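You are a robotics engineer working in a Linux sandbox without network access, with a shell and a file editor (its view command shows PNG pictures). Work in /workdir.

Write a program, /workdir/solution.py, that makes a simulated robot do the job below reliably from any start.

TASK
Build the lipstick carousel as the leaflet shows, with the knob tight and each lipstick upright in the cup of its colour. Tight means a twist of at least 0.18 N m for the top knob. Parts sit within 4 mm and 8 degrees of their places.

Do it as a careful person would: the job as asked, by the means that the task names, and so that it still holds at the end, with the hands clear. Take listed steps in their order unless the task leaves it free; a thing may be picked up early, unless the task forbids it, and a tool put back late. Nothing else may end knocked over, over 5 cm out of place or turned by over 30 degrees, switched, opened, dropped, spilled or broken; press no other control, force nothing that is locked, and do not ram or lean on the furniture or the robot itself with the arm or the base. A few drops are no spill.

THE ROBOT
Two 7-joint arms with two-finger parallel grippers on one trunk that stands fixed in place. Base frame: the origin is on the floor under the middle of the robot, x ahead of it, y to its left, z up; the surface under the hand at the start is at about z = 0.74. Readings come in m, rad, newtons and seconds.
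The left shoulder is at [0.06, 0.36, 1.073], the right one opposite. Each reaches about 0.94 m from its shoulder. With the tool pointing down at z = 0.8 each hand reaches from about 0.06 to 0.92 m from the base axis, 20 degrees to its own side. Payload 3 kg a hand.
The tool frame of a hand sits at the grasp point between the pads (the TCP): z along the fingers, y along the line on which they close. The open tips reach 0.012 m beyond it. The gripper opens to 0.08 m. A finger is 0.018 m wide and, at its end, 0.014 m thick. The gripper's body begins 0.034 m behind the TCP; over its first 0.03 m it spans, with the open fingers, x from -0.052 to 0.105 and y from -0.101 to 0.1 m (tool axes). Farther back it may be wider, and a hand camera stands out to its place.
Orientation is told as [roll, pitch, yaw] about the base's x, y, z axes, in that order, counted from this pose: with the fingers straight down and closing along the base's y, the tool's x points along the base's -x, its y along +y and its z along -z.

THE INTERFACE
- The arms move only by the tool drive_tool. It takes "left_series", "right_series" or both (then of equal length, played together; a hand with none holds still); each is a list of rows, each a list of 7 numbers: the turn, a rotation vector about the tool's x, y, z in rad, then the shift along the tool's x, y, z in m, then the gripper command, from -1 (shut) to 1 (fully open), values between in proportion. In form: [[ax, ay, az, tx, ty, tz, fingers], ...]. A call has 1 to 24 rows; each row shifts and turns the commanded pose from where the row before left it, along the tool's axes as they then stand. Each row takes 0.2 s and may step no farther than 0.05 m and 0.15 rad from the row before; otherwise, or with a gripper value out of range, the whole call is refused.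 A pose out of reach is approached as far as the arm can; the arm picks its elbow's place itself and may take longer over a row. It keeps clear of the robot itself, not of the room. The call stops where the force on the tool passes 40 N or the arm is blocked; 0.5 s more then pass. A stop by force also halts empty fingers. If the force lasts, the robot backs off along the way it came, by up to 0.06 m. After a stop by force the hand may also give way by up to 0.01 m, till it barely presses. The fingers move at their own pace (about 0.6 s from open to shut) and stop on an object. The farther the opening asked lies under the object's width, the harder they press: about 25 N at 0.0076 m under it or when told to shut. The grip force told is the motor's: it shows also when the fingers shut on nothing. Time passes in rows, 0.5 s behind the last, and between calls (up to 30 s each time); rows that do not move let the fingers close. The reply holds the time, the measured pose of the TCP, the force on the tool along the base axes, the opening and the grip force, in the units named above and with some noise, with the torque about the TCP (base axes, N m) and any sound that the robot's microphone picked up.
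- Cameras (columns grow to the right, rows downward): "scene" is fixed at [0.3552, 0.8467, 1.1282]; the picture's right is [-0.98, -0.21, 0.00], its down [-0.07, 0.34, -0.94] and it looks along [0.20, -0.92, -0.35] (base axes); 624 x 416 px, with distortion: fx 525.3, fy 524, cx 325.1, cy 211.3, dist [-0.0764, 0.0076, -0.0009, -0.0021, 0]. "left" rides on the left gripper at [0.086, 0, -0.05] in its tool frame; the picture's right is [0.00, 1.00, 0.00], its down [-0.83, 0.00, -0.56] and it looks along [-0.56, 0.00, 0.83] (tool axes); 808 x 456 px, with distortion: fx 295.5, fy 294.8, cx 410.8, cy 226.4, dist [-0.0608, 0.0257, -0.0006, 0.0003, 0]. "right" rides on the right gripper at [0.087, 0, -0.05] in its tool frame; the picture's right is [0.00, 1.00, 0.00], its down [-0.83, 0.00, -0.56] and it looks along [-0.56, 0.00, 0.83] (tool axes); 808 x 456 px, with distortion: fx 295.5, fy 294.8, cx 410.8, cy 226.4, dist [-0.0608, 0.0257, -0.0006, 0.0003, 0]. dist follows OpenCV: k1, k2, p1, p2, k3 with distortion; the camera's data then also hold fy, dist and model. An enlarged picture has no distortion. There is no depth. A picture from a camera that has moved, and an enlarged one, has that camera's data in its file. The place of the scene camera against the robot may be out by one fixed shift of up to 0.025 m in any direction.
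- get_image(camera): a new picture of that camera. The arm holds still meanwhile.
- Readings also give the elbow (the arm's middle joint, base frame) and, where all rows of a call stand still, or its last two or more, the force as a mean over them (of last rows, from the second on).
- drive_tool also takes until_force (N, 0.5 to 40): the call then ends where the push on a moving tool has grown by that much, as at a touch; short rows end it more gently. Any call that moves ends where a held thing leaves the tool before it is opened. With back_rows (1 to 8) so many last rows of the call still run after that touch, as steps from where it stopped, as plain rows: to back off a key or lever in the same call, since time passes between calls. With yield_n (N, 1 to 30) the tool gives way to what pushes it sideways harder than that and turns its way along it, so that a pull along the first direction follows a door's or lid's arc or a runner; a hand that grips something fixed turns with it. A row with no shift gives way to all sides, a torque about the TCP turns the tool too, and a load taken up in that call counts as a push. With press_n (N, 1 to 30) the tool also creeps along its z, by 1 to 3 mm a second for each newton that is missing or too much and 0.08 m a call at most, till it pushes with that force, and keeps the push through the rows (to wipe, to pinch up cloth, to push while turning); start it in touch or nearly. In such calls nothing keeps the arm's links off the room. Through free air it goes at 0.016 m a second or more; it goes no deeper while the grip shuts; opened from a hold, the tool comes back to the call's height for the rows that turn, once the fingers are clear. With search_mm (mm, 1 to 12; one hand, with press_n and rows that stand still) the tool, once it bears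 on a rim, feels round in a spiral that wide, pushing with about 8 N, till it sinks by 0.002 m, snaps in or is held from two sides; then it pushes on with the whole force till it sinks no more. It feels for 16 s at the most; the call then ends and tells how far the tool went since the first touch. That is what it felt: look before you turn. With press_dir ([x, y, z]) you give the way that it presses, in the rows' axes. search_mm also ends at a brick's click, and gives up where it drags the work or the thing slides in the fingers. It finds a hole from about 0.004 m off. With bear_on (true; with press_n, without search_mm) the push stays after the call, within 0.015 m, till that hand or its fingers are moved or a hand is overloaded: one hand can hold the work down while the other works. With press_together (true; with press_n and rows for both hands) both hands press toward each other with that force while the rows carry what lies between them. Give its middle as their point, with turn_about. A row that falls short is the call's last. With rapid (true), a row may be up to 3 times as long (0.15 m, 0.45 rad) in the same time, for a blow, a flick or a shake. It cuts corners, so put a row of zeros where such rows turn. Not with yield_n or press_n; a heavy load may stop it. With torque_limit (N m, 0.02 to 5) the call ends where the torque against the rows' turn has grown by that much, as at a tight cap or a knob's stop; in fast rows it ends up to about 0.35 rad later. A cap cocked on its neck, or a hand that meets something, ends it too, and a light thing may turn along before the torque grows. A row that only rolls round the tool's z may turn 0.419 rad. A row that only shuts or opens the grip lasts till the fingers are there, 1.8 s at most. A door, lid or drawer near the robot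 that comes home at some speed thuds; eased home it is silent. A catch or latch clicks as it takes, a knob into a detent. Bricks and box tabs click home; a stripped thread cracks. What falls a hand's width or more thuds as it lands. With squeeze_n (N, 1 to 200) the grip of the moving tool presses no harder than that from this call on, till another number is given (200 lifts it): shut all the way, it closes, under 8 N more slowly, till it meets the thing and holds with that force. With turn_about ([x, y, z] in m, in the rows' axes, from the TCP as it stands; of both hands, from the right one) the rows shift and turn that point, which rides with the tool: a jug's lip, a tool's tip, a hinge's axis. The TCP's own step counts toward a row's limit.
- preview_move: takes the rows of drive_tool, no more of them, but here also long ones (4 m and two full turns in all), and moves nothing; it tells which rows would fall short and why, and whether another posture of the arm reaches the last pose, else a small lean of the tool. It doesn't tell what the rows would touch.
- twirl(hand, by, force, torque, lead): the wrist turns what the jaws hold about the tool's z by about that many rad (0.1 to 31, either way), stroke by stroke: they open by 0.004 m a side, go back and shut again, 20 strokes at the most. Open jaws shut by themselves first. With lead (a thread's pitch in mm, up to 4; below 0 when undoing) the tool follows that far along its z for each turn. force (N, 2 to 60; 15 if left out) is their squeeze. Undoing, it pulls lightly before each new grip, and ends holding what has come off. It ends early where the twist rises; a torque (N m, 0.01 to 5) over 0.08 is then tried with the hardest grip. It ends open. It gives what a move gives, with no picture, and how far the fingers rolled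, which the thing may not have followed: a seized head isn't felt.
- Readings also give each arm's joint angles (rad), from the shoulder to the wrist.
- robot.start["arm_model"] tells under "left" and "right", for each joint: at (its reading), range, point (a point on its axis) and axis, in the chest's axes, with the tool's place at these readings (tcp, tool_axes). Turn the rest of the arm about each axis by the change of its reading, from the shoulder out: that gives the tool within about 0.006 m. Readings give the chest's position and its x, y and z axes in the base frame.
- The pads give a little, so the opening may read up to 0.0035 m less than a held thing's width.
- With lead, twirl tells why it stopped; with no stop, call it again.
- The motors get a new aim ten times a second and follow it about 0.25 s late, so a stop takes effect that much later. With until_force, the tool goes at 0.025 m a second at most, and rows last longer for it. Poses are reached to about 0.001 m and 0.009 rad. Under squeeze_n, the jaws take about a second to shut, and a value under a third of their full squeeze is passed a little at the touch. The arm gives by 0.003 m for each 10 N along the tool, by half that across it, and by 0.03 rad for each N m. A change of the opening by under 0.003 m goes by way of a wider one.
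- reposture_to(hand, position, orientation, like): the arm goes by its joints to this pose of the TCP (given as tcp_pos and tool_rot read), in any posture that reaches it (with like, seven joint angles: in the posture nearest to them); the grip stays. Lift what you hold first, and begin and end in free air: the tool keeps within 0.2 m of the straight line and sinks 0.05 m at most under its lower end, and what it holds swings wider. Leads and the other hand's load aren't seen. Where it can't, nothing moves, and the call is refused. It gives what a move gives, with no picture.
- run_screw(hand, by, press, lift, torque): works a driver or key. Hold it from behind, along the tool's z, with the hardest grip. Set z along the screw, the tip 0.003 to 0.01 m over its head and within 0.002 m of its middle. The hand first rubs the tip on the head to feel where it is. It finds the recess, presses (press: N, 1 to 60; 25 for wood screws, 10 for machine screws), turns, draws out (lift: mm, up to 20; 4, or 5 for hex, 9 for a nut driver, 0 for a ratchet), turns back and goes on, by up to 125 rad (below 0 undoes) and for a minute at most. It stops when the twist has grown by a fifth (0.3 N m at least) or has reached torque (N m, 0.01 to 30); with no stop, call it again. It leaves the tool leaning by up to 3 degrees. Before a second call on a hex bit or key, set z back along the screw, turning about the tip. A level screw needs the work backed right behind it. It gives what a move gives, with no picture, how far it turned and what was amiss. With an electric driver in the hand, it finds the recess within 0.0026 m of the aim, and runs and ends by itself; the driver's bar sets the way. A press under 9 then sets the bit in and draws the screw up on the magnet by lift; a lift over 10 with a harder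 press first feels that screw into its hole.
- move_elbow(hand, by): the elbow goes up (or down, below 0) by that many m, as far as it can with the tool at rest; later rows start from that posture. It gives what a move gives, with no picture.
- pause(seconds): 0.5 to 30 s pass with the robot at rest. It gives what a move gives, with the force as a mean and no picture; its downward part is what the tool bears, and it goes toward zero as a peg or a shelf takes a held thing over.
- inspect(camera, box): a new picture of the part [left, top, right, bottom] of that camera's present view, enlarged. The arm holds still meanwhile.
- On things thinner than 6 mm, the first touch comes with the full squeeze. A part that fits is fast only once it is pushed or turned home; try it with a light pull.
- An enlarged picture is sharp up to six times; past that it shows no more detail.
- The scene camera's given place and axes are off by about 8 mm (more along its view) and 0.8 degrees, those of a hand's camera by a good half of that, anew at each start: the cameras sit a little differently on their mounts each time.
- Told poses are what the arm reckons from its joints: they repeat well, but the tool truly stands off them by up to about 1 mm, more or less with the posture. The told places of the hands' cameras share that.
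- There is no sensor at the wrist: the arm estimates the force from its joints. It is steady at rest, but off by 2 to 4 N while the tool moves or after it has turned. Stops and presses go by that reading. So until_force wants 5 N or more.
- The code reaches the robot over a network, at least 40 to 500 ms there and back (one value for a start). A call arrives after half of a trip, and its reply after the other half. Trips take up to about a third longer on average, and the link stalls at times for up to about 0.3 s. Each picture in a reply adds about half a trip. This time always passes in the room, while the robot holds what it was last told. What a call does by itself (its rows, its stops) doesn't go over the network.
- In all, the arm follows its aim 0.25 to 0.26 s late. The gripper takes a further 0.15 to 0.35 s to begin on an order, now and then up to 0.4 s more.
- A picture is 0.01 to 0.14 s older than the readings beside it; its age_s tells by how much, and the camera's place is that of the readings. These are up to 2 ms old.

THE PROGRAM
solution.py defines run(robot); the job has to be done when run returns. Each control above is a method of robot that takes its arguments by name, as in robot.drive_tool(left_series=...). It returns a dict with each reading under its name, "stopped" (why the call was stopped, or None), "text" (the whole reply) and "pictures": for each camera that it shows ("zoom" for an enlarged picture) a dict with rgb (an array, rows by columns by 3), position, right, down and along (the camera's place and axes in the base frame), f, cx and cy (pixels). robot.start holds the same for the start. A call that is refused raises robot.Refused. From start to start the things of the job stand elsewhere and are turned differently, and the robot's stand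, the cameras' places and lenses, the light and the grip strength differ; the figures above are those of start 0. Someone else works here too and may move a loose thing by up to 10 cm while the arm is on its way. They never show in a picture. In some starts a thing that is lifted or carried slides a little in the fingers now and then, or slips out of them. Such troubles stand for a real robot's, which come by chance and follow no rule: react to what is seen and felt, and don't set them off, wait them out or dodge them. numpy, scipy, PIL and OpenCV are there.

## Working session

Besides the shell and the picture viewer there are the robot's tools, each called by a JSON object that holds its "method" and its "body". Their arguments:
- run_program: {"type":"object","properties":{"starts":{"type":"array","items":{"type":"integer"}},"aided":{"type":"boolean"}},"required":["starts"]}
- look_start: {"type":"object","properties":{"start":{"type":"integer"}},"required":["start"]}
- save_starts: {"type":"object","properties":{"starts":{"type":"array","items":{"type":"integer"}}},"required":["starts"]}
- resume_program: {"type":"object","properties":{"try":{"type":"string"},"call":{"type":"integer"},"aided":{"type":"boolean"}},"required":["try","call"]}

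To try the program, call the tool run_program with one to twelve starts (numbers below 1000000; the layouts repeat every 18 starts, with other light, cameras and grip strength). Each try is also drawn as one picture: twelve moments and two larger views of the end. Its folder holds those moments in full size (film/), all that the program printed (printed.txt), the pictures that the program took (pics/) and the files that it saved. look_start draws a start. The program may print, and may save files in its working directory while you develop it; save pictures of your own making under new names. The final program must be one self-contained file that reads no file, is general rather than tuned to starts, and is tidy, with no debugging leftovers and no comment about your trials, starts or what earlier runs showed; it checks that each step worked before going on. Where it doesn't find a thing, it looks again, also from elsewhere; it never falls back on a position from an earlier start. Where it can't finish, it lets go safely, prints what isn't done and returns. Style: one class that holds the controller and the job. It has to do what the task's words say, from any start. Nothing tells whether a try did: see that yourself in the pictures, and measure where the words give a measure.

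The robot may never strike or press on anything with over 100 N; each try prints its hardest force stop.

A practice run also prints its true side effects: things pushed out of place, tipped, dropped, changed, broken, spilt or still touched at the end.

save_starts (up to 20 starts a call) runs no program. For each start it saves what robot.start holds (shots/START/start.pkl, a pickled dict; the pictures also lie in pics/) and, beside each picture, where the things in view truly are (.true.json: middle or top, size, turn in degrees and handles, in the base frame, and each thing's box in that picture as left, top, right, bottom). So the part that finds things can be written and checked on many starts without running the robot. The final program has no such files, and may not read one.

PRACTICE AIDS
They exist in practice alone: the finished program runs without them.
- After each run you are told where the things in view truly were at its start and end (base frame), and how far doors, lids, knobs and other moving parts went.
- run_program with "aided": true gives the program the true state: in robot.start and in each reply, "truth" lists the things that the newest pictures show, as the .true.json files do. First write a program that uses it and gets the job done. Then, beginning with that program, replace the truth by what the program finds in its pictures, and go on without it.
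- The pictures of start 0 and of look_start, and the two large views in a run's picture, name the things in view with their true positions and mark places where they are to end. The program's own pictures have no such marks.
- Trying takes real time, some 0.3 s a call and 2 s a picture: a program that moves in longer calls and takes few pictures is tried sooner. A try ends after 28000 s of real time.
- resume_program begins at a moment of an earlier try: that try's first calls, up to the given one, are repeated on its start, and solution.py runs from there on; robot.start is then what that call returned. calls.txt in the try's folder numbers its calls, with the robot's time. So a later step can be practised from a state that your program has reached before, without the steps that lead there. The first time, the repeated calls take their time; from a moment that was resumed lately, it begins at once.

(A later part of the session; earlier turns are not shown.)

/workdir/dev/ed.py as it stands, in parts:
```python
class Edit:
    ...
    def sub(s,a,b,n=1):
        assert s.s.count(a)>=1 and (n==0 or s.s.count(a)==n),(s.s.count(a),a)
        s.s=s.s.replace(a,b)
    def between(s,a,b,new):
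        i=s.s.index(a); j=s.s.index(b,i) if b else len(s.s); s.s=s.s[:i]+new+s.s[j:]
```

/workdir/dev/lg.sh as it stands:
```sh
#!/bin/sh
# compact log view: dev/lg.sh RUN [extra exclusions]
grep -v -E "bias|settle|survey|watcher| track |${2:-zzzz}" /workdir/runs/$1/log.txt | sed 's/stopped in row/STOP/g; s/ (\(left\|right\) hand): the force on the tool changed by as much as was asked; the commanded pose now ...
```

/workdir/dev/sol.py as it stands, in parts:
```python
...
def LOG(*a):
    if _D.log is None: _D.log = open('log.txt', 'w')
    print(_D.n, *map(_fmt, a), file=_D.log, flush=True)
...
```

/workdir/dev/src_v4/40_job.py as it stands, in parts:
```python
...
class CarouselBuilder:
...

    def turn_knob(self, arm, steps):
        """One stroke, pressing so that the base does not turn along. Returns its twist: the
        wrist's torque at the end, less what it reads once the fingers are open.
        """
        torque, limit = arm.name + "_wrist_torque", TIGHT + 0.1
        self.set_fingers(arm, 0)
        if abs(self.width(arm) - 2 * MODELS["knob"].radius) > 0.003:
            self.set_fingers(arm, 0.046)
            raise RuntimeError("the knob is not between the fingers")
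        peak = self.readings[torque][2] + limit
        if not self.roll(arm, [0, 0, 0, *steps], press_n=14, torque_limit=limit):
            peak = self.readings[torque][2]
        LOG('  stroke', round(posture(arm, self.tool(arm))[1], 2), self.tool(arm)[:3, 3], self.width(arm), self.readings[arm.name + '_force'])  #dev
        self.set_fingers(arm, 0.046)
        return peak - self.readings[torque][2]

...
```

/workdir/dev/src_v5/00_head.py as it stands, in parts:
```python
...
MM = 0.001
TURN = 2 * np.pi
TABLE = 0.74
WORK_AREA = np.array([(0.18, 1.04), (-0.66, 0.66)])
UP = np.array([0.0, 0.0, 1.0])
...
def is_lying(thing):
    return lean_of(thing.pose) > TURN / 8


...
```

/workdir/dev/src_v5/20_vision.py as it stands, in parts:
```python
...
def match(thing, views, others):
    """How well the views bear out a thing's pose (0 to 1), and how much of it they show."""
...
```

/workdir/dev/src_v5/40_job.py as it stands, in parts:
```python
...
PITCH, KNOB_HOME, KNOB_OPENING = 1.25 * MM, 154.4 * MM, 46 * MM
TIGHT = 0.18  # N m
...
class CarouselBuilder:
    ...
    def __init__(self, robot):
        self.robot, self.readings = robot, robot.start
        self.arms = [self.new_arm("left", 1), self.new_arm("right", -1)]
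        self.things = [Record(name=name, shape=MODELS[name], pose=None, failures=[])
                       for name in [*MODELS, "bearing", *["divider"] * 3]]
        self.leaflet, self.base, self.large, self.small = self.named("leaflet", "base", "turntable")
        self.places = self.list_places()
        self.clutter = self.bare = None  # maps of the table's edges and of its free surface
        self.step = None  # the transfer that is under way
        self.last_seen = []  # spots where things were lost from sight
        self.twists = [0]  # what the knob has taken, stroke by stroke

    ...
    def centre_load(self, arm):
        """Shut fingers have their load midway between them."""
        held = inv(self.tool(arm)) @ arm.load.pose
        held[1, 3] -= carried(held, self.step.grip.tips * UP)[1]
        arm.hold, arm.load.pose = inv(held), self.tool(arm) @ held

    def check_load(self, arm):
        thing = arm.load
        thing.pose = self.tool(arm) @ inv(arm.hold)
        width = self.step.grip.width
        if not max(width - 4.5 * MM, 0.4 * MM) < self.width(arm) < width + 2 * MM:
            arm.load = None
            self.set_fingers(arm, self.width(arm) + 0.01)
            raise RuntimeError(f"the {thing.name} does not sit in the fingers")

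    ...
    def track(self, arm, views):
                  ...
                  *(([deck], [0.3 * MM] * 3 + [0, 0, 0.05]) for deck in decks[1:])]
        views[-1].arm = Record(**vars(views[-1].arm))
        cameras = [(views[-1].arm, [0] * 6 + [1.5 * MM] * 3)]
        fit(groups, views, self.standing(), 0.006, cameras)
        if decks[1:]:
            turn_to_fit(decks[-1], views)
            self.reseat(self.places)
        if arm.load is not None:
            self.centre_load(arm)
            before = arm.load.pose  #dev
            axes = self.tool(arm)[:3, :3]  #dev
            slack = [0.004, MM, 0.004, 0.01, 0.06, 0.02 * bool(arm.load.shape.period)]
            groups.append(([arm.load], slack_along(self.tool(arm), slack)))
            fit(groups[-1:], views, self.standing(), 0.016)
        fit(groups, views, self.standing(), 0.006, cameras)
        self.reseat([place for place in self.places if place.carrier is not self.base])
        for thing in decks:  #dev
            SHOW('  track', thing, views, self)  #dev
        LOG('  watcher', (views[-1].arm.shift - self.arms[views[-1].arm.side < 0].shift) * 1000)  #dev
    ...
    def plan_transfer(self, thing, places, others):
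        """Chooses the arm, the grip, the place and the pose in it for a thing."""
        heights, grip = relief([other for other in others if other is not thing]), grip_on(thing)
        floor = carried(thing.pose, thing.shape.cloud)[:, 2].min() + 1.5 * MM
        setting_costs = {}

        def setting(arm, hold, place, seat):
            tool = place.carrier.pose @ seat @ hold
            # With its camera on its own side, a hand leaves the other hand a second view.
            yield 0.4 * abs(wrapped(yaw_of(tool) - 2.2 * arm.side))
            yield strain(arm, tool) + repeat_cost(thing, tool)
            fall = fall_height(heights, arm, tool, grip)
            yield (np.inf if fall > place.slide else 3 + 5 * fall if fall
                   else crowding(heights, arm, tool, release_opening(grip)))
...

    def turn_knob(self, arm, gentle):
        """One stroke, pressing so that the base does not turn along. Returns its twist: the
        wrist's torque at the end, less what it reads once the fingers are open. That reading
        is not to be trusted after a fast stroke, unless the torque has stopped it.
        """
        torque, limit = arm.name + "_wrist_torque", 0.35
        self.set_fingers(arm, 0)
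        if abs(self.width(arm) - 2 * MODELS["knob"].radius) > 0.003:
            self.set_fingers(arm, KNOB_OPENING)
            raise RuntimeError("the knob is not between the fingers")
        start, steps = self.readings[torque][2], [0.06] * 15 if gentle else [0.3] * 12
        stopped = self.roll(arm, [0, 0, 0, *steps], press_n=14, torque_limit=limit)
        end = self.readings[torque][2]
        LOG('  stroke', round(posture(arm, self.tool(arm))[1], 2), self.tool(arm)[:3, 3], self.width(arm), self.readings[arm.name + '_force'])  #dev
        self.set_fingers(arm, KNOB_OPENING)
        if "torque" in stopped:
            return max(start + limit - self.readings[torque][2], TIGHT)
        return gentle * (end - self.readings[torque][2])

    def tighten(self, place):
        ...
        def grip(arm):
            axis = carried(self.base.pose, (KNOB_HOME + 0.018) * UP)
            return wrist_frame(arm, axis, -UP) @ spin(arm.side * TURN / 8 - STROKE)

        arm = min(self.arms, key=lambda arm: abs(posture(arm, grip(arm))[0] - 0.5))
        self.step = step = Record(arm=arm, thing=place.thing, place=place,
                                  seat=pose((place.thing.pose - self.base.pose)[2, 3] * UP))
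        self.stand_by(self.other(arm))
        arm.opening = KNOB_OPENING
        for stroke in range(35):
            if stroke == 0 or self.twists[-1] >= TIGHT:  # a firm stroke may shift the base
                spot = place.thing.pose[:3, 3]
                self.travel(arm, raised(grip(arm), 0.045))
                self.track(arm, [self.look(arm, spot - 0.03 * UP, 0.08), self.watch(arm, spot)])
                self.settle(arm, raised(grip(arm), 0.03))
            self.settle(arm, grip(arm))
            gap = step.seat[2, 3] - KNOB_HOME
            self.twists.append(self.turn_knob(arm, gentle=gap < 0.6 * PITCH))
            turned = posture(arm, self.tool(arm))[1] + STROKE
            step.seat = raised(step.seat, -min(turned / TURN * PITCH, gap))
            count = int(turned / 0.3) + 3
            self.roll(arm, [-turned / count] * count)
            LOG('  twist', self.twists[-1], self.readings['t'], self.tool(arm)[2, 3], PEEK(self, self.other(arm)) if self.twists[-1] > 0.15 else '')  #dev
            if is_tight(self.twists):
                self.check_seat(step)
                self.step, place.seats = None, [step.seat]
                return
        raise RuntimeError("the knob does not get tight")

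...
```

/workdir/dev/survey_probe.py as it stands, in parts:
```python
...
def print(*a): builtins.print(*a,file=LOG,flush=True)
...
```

View /workdir/my/a.png

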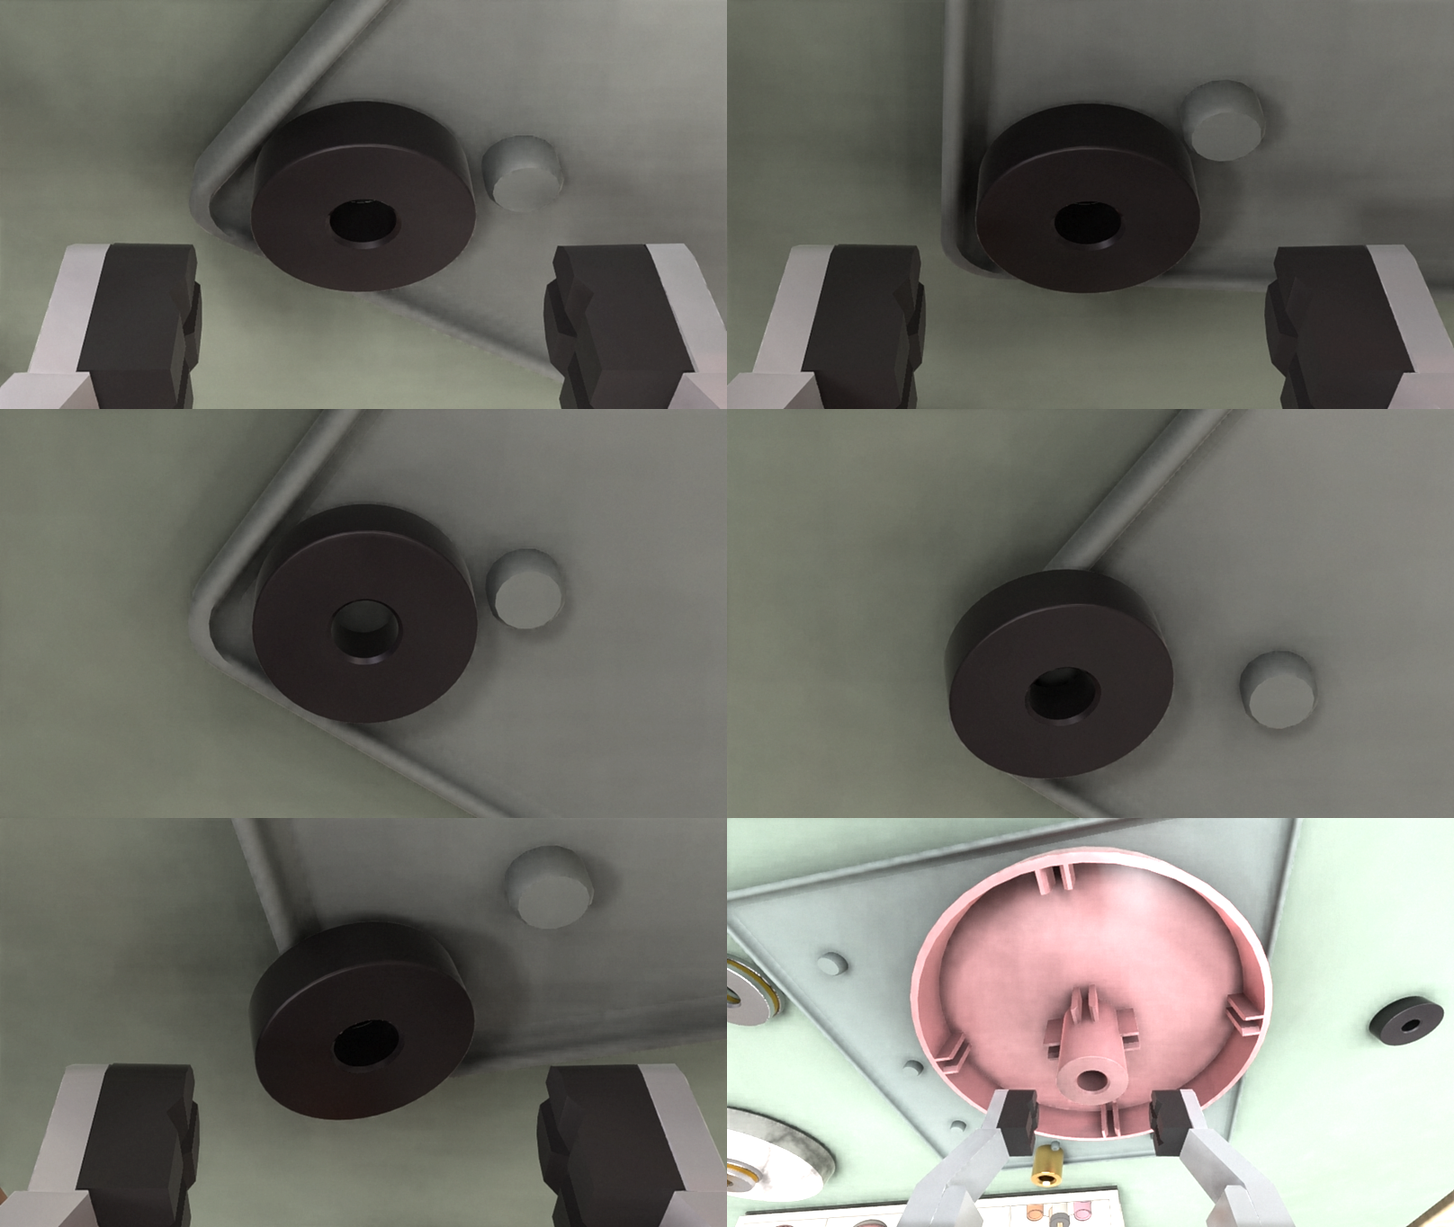

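```bash
cd /workdir && python - <<'E'
import glob,re,collections,numpy as np
W=collections.defaultdict(list)
for f in sorted(glob.glob('runs/02*/log.txt')+glob.glob('runs/01[5-9]*/log.txt')):
    name=None
    for l in open(f):
        m=re.match(r'\d+ == (.*?) [\d.e+]+ (left|right)',l)
        if m: name=m.group(1); name='lipstick' if 'lipstick' in name else name
        m=re.match(r'\d+ +held \[(.*?)\] ([\d.e-]+) ([\d.]+)',l)
        if m: W[name].append((float(m.group(2))*1000,f.split('/')[1]))
for k,v in W.items():
    v.sort(); a=np.array([x[0] for x in v]); print(k,len(v),np.percentile(a,[5,50,95]).round(1),[round(x[0],1) for x in v[:6]],[(round(x[0],1),x[1]) for x in v[-3:]])
E
for d in runs/0[12]*; do n=${d##*start}; if [ $((n%18)) = 13 ] && [ -f $d/log.txt ]; then echo "## $d"; sh dev/lg.sh $(basename $d) "corner|seat|elbow|carousel moved|in hand|error" | sed -n '/== washer/,/== knob/p' | cut -c1-150 | head -24; fi; done | head -70
```

```text
bearing 88 [38.9 39.6 40. ] [38.7, 38.8, 38.8, 38.9, 38.9, 38.9] [(40.0, '025_start205'), (40.0, '025_start213'), (40.1, '023_start15')]
large turntable 48 [30.1 30.3 30.4] [30.0, 30.1, 30.1, 30.1, 30.1, 30.1] [(30.4, '025_start201'), (30.4, '025_start205'), (30.4, '025_start205')]
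divider 176 [3.2 3.5 3.7] [3.2, 3.2, 3.2, 3.2, 3.2, 3.2] [(3.8, '024_start59'), (3.8, '024_start59'), (3.8, '024_start59')]
sleeve 41 [22.6 24.  24.4] [22.5, 22.6, 22.6, 22.6, 22.6, 22.7] [(24.4, '024_start70'), (24.4, '025_start205'), (24.5, '024_start64')]
small turntable 44 [23.9 24.1 24.6] [23.8, 23.9, 23.9, 23.9, 23.9, 23.9] [(24.6, '019_start49'), (24.6, '019_start52'), (24.6, '023_start42')]
washer 45 [28.1 29.5 30.4] [0.0, 27.5, 28.1, 28.2, 28.3, 28.3] [(30.4, '024_start64'), (31.3, '025_start211'), (32.5, '019_start49')]
knob 40 [24.8 25.7 26.4] [24.7, 24.8, 24.8, 24.8, 24.8, 24.9] [(26.4, '024_start64'), (26.4, '024_start70'), (26.5, '025_start205')]
lipstick 188 [17.9 18.  18.2] [17.7, 17.8, 17.8, 17.8, 17.8, 17.8] [(18.3, '024_start64'), (18.3, '025_start214'), (18.4, '025_start211')]
## runs/012_start121
## runs/018_start13
## runs/019_start49
208 == washer 391.2 left 1.3 0.0436 (0.4242 -0.06388) 0
211 pick washer [0.5448 0.2423 0.7453] 0.72/0.77/0.81
213 pick washer [0.5449 0.2422 0.7451] 0.72/0.75/0.81 0.69/0.72/0.81
215 T 404.9 STOP 6 force
215 lower [-0.1 0.3 3.4] STOP 6 force (-0.5 -0.3 1.3)
215 SETBACK the fingers do not get down beside the washer ((0.0438 [0.5448 0.2425 0.7620]) (0.08 [0.6717 -0.3364 1.0311])) 404.9
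222 found washer [0.5444 0.2421 0.7448] 0.64/0.85/0.82 0.67/0.73/0.83 0.70/0.84/0.83
222 == washer 414.4 left 2.2 0.0436 (0.4242 -1.199) 0
224 pick washer [0.5442 0.2425 0.7454] 0.65/0.81/0.81
226 pick washer [0.5442 0.2424 0.7455] 0.65/0.83/0.81 0.66/0.78/0.81
228 lower [-0.2 0.6 0.6] None (-1.7 0.4 -0.6)
229 held [ 0.3 -0.2 14.2] 0.0325 28.2 (0.6 2 1.2)
230 SETBACK the washer does not sit in the fingers ((0.0425 [0.5436 0.2424 0.7593]) (0.08 [0.6717 -0.3363 1.0310])) 431.2
237 found washer [0.5422 0.2451 0.7445] 0.70/0.83/0.82 0.66/0.78/0.83 0.69/0.83/0.83
237 == washer 441.9 left 2.4 0.0436 (0.4215 0.6387) 1.49e-08
239 pick washer [0.5428 0.2447 0.7451] 0.73/0.81/0.82
241 pick washer [0.5428 0.2447 0.7452] 0.72/0.80/0.82 0.59/0.48/0.81
243 T 454.6 STOP 6 force
243 lower [ 0.3 -0.6 2.4] STOP 6 force (0.2 -0.5 -0.3)
244 held [ 0.1 -0.5 16. ] 0.0298 28.1 (0.9 -0.2 -1.1)
248 load washer [0.6715 0.0436 0.9224] 0.54/0.70/0.70 0.72/0.76/0.57
250 lower [-0.3 0.7 0.2] None (-0.3 0.9 0.3)
254 == knob 470.6 left 1.1 0.04 (0.6034 1.511) 1.49e-08
## runs/025_start211
204 == washer 411 left 1.7 0.0436 (0.4255 -0.06196) [ 0. 0. -55.] 
207 pick washer [0.5465 0.2425 0.7453] 0.71/0.90/0.82
209 pick washer [0.5463 0.2425 0.7454] 0.71/0.85/0.82 0.73/0.90/0.81
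211 lower [ 0.1 -0.1 3.5] None (-0.5 0.8 4.6)
211 SETBACK the fingers do not get down beside the washer ((0.0436 [0.5465 0.2423 0.7624]) (0.0796 [0.6725 -0.3353 1.0308])) 425.1
224 found washer [0.5460 0.2424 0.7448] 0.75/0.92/0.83 0.72/0.87/0.83 0.82/0.81/0.82
224 == washer 448.9 left 3.2 0.0436 (0.4256 0.4607) [ 0. 0. -85.] 
226 pick washer [0.5465 0.2421 0.7453] 0.69/0.88/0.82
228 pick washer [0.5464 0.2422 0.7455] 0.68/0.90/0.82 0.70/0.84/0.82
230 lower [-0.1 0.6 -0.8] None (0.3 -0.9 2)
231 held [-0.2 0.1 13.1] 0.0313 32.8 (0.4 -2.3 0.8)
234 SETBACK the washer does not sit in the fingers ((0.0101 [0.6733 0.0456 0.9368]) (0.0796 [0.6727 -0.3352 1.0307])) 474.7
247 gone knob [0.7360 0.2603 0.7450] -0.08/0.41/0.48 -0.26/0.37/0.65 -0.12/0.38/0.71
247 found washer [0.5188 0.2568 0.7415] 0.00/0.50/0.00 0.00/0.50/0.00 0.78/0.87/0.83
247 found knob MISSING
253 found knob [0.7231 0.2749 0.7444] 0.82/0.91/0.57 0.82/0.93/0.57 0.73/0.90/0.56
253 == washer 508.1 left 1.1 0.0436 (0.3978 -0.134) [ 0. 0. -50.] 
255 pick washer [0.5213 0.2468 0.7426] 0.73/0.92/0.82
257 pick washer [0.5209 0.2474 0.7438] 0.74/0.92/0.82 0.29/0.86/0.81
257 SETBACK the washer is not where it was ((0.0439 [0.5209 0.2467 0.7708]) (0.0796 [0.6727 -0.3353 1.0307])) 516.2
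270 found washer [0.5186 0.2490 0.7469] 0.82/0.82/0.83 0.74/0.85/0.83 0.73/0.82/0.82
270 == washer 540.9 left 2.2 0.0436 (0.3978 0.7225) [ 0. 0. -100.] 
272 pick washer [0.5191 0.2486 0.7476] 0.70/0.87/0.81
274 pick washer [0.5192 0.2489 0.7482] 0.70/0.91/0.81 0.51/0.65/0.82
```

```bash
cd /workdir/dev && cat > e.py <<'E'
from ed import *
with Edit('src/00_head.py') as e:
    e.sub("TABLE = 0.74\n","TABLE, TRAY, TRAY_RIM = 0.74, 0.745, 0.749\n")
with Edit('src/40_job.py') as e:
    e.sub("def check_load(self, arm):","def check_load(self, arm, excess=2 * MM):")
    e.sub("< width + 2 * MM:","< width + excess:")
    e.sub('''        self.centre_load(arm)
        self.check_load(arm)
''','''        self.centre_load(arm)
        self.check_load(arm, 1.2 * MM)  # a wider grip has caught a tray's rim as well
''')
    e.sub('''        setting_costs = {}
''','''        if len(thing.failures) % 2 and floor > TRAY - MM and not is_lying(thing):
            floor = max(floor, TRAY_RIM + 0.3 * MM)  # the tray's rim may have been in the way
        setting_costs = {}
''')
    e.between("    def turn_knob","        torque, limit",'''    def turn_knob(self, arm, steps):
        """One stroke, pressing so that the base does not turn along. Returns its twist: the
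        wrist's torque at the end, less what it reads once the fingers are open.
        """
''')
    e.sub("        start, steps = self.readings[torque][2], [0.06] * 15 if gentle else [0.3] * 12\n","        start = self.readings[torque][2]\n")
    e.sub("return gentle * (end - self.readings[torque][2])","return end - self.readings[torque][2]")
    e.sub('''        arm.opening = KNOB_OPENING
''','''        arm.opening, firm = KNOB_OPENING, False
''')
    e.sub("if stroke == 0 or self.twists[-1] >= TIGHT:","if stroke == 0 or firm:")
    e.sub('''            self.twists.append(self.turn_knob(arm, gentle=gap < 0.6 * PITCH))
''','''            if firm or gap < 0.6 * PITCH:
                self.twists.append(self.turn_knob(arm, [0.06] * 15))
                firm = self.twists[-1] >= TIGHT
            else:  # the reading of a fast stroke is too rough to count
                firm = self.turn_knob(arm, [0.3] * 12) >= TIGHT
''')
    e.sub("LOG('  twist', self.twists[-1], ","LOG('  twist', self.twists[-1], firm, ")
    e.sub("what the knob has taken, stroke by stroke","what the knob has taken in each gentle stroke")
E
python e.py; cd ..; grep -n "0\.005\|5 \* MM" src/30_search.py; ./build.sh; sed -n 60,152p src/30_search.py
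```

```text
97:              else spaced(0, shape.period, 5 * MM / shape.radius))
111:    inside = np.hypot(x, y) < other.shape.radius + 0.005 and -0.02 < z < other.shape.height + 0.04
115:def table_slack(thing, shift=0.005, rise=0.003):
124:def search(wanted, views, others, area=WORK_AREA, spread=0.005, least=0.42, level=TABLE,
    total = None
    for (x, y, z), tint, factor in probes:
        down, right = round(y / GRID), round(x / GRID)
        layer = evidence(round(z / 0.008 + 0.25) * 0.008, tint)
        if total is None:
            total = np.zeros(np.floor_divide(layer.shape, stride), np.float32)
        layer = layer[down % stride::stride, right % stride::stride]
        source, target = (tuple(slice(max(sign * k, 0), max(n + min(sign * k, 0), 0)) for k, n in
                                zip((down // stride, right // stride), total.shape))
                          for sign in (1, -1))
        total[target] += (layer[source] * factor).real
    return total / len(probes)


def likely_poses(shape, rests, evidence, area):
    """Yields poses on the table, from those at which the evidence suits a model best."""
    stride = 2 if shape.size > 0.05 else 1
    maps = np.array([likelihood(shape, rest, evidence, stride) for rest in rests])
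    best = maps.max(0)
    while best.max() > max(0.4 * maps.max(), 0.15):
        row, column = np.unravel_index(np.argmax(best), best.shape)
        place = np.array(area)[:, 0] + GRID * stride * np.array([column, row])
        yield pose((*place, 0)) @ rests[np.argmax(maps[:, row, column])]
        cv2.circle(best, (int(column), int(row)), int(max(0.6 * shape.size, 0.02) / GRID / stride),
                   0, -1)


def lying_pose(name):
    """A part on its side at height 0, with its top toward x."""
    frame = pose(turn=(0, TURN / 4, 0)) @ spin(TURN / 4) @ pose(-MODELS[name].middle)
    return raised(frame, -carried(frame, MODELS[name].cloud)[:, 2].min())


def resting_poses(name, level, fallen):
    """Yields a list of poses for each way in which a part may rest on a level."""
    shape = MODELS[name]
    angles = (spaced(-0.3, 0.3, 0.024) if name == "leaflet"
              else spaced(0, shape.period, 5 * MM / shape.radius))
    yield [raised(spin(angle), level) for angle in angles]
    if fallen and name.endswith(("divider", "sleeve", "knob", "lipstick")):
        yield [raised(spin(angle), level) @ lying_pose(name)
               for angle in spaced(0, TURN, 6 * MM / shape.size)]


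def overlap(thing, other):
    """Whether the middle of one thing lies in the other."""
    middle = carried(thing.pose, thing.shape.middle)
    if other.name == "leaflet":
        x, y, _ = carried(inv(other.pose), middle)
        return x > 0 and abs(y) < other.shape.cloud[:, 1].max()
    x, y, z = carried(inv(other.pose), middle)
    inside = np.hypot(x, y) < other.shape.radius + 0.005 and -0.02 < z < other.shape.height + 0.04
    return inside and (other.name != "divider" or abs(y) < 0.012)


def table_slack(thing, shift=0.005, rise=0.003):
    return [shift, shift, rise, 0, 0, 0.1 if thing.shape.period or is_lying(thing) else 0]


def slack_along(frame, slack):
    """A slack that is given along the axes of a frame, in the form that fit takes."""
    return block_diag(frame[:3, :3], frame[:3, :3]) * slack


def search(wanted, views, others, area=WORK_AREA, spread=0.005, least=0.42, level=TABLE,
           fallen=False):
    """Looks for the wanted things in the views, and gives a pose to each one that it finds."""
    evidence, sites = evidence_maps(views, others, area), []
    names = [thing.name for thing in wanted]
    for name, rests in ((name, rests) for name in dict.fromkeys(names)
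                        for rests in resting_poses(name, level, fallen)):
        offers = (Record(name=name, shape=MODELS[name], pose=guess)
                  for guess in likely_poses(MODELS[name], rests, evidence, area))
        free = (offer for offer in offers if not any(overlap(offer, other) for other in others))
        for offer in islice(free, 2 * names.count(name) + 3):
            fit([([offer], table_slack(offer, spread))], views, others, spread)
            if name.endswith("turntable") and match(offer, views, others).score > 0.2:
                turn_to_fit(offer, views)
                fit([([offer], table_slack(offer, spread))], views, others, spread)
            offer.score = match(offer, views, others).score
            DEBUG(offer, match(offer, views, others))  #dev
            if offer.score > least and not any(overlap(offer, other) for other in others):
                site = next((site for site in sites if overlap(offer, site[0])), None)
                sites.append([offer]) if site is None else site.append(offer)
    choices = [[max(site, key=lambda offer: offer.score * (offer.name == name)) for site in sites]
               for name in names]
    scores = np.array([[offer.score * (offer.name == name) for offer in row]
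                       for name, row in zip(names, choices)])
    for row, column in zip(*linear_sum_assignment(scores, maximize=True)):
        if scores[row, column]:
            wanted[row].pose = choices[row][column].pose
```

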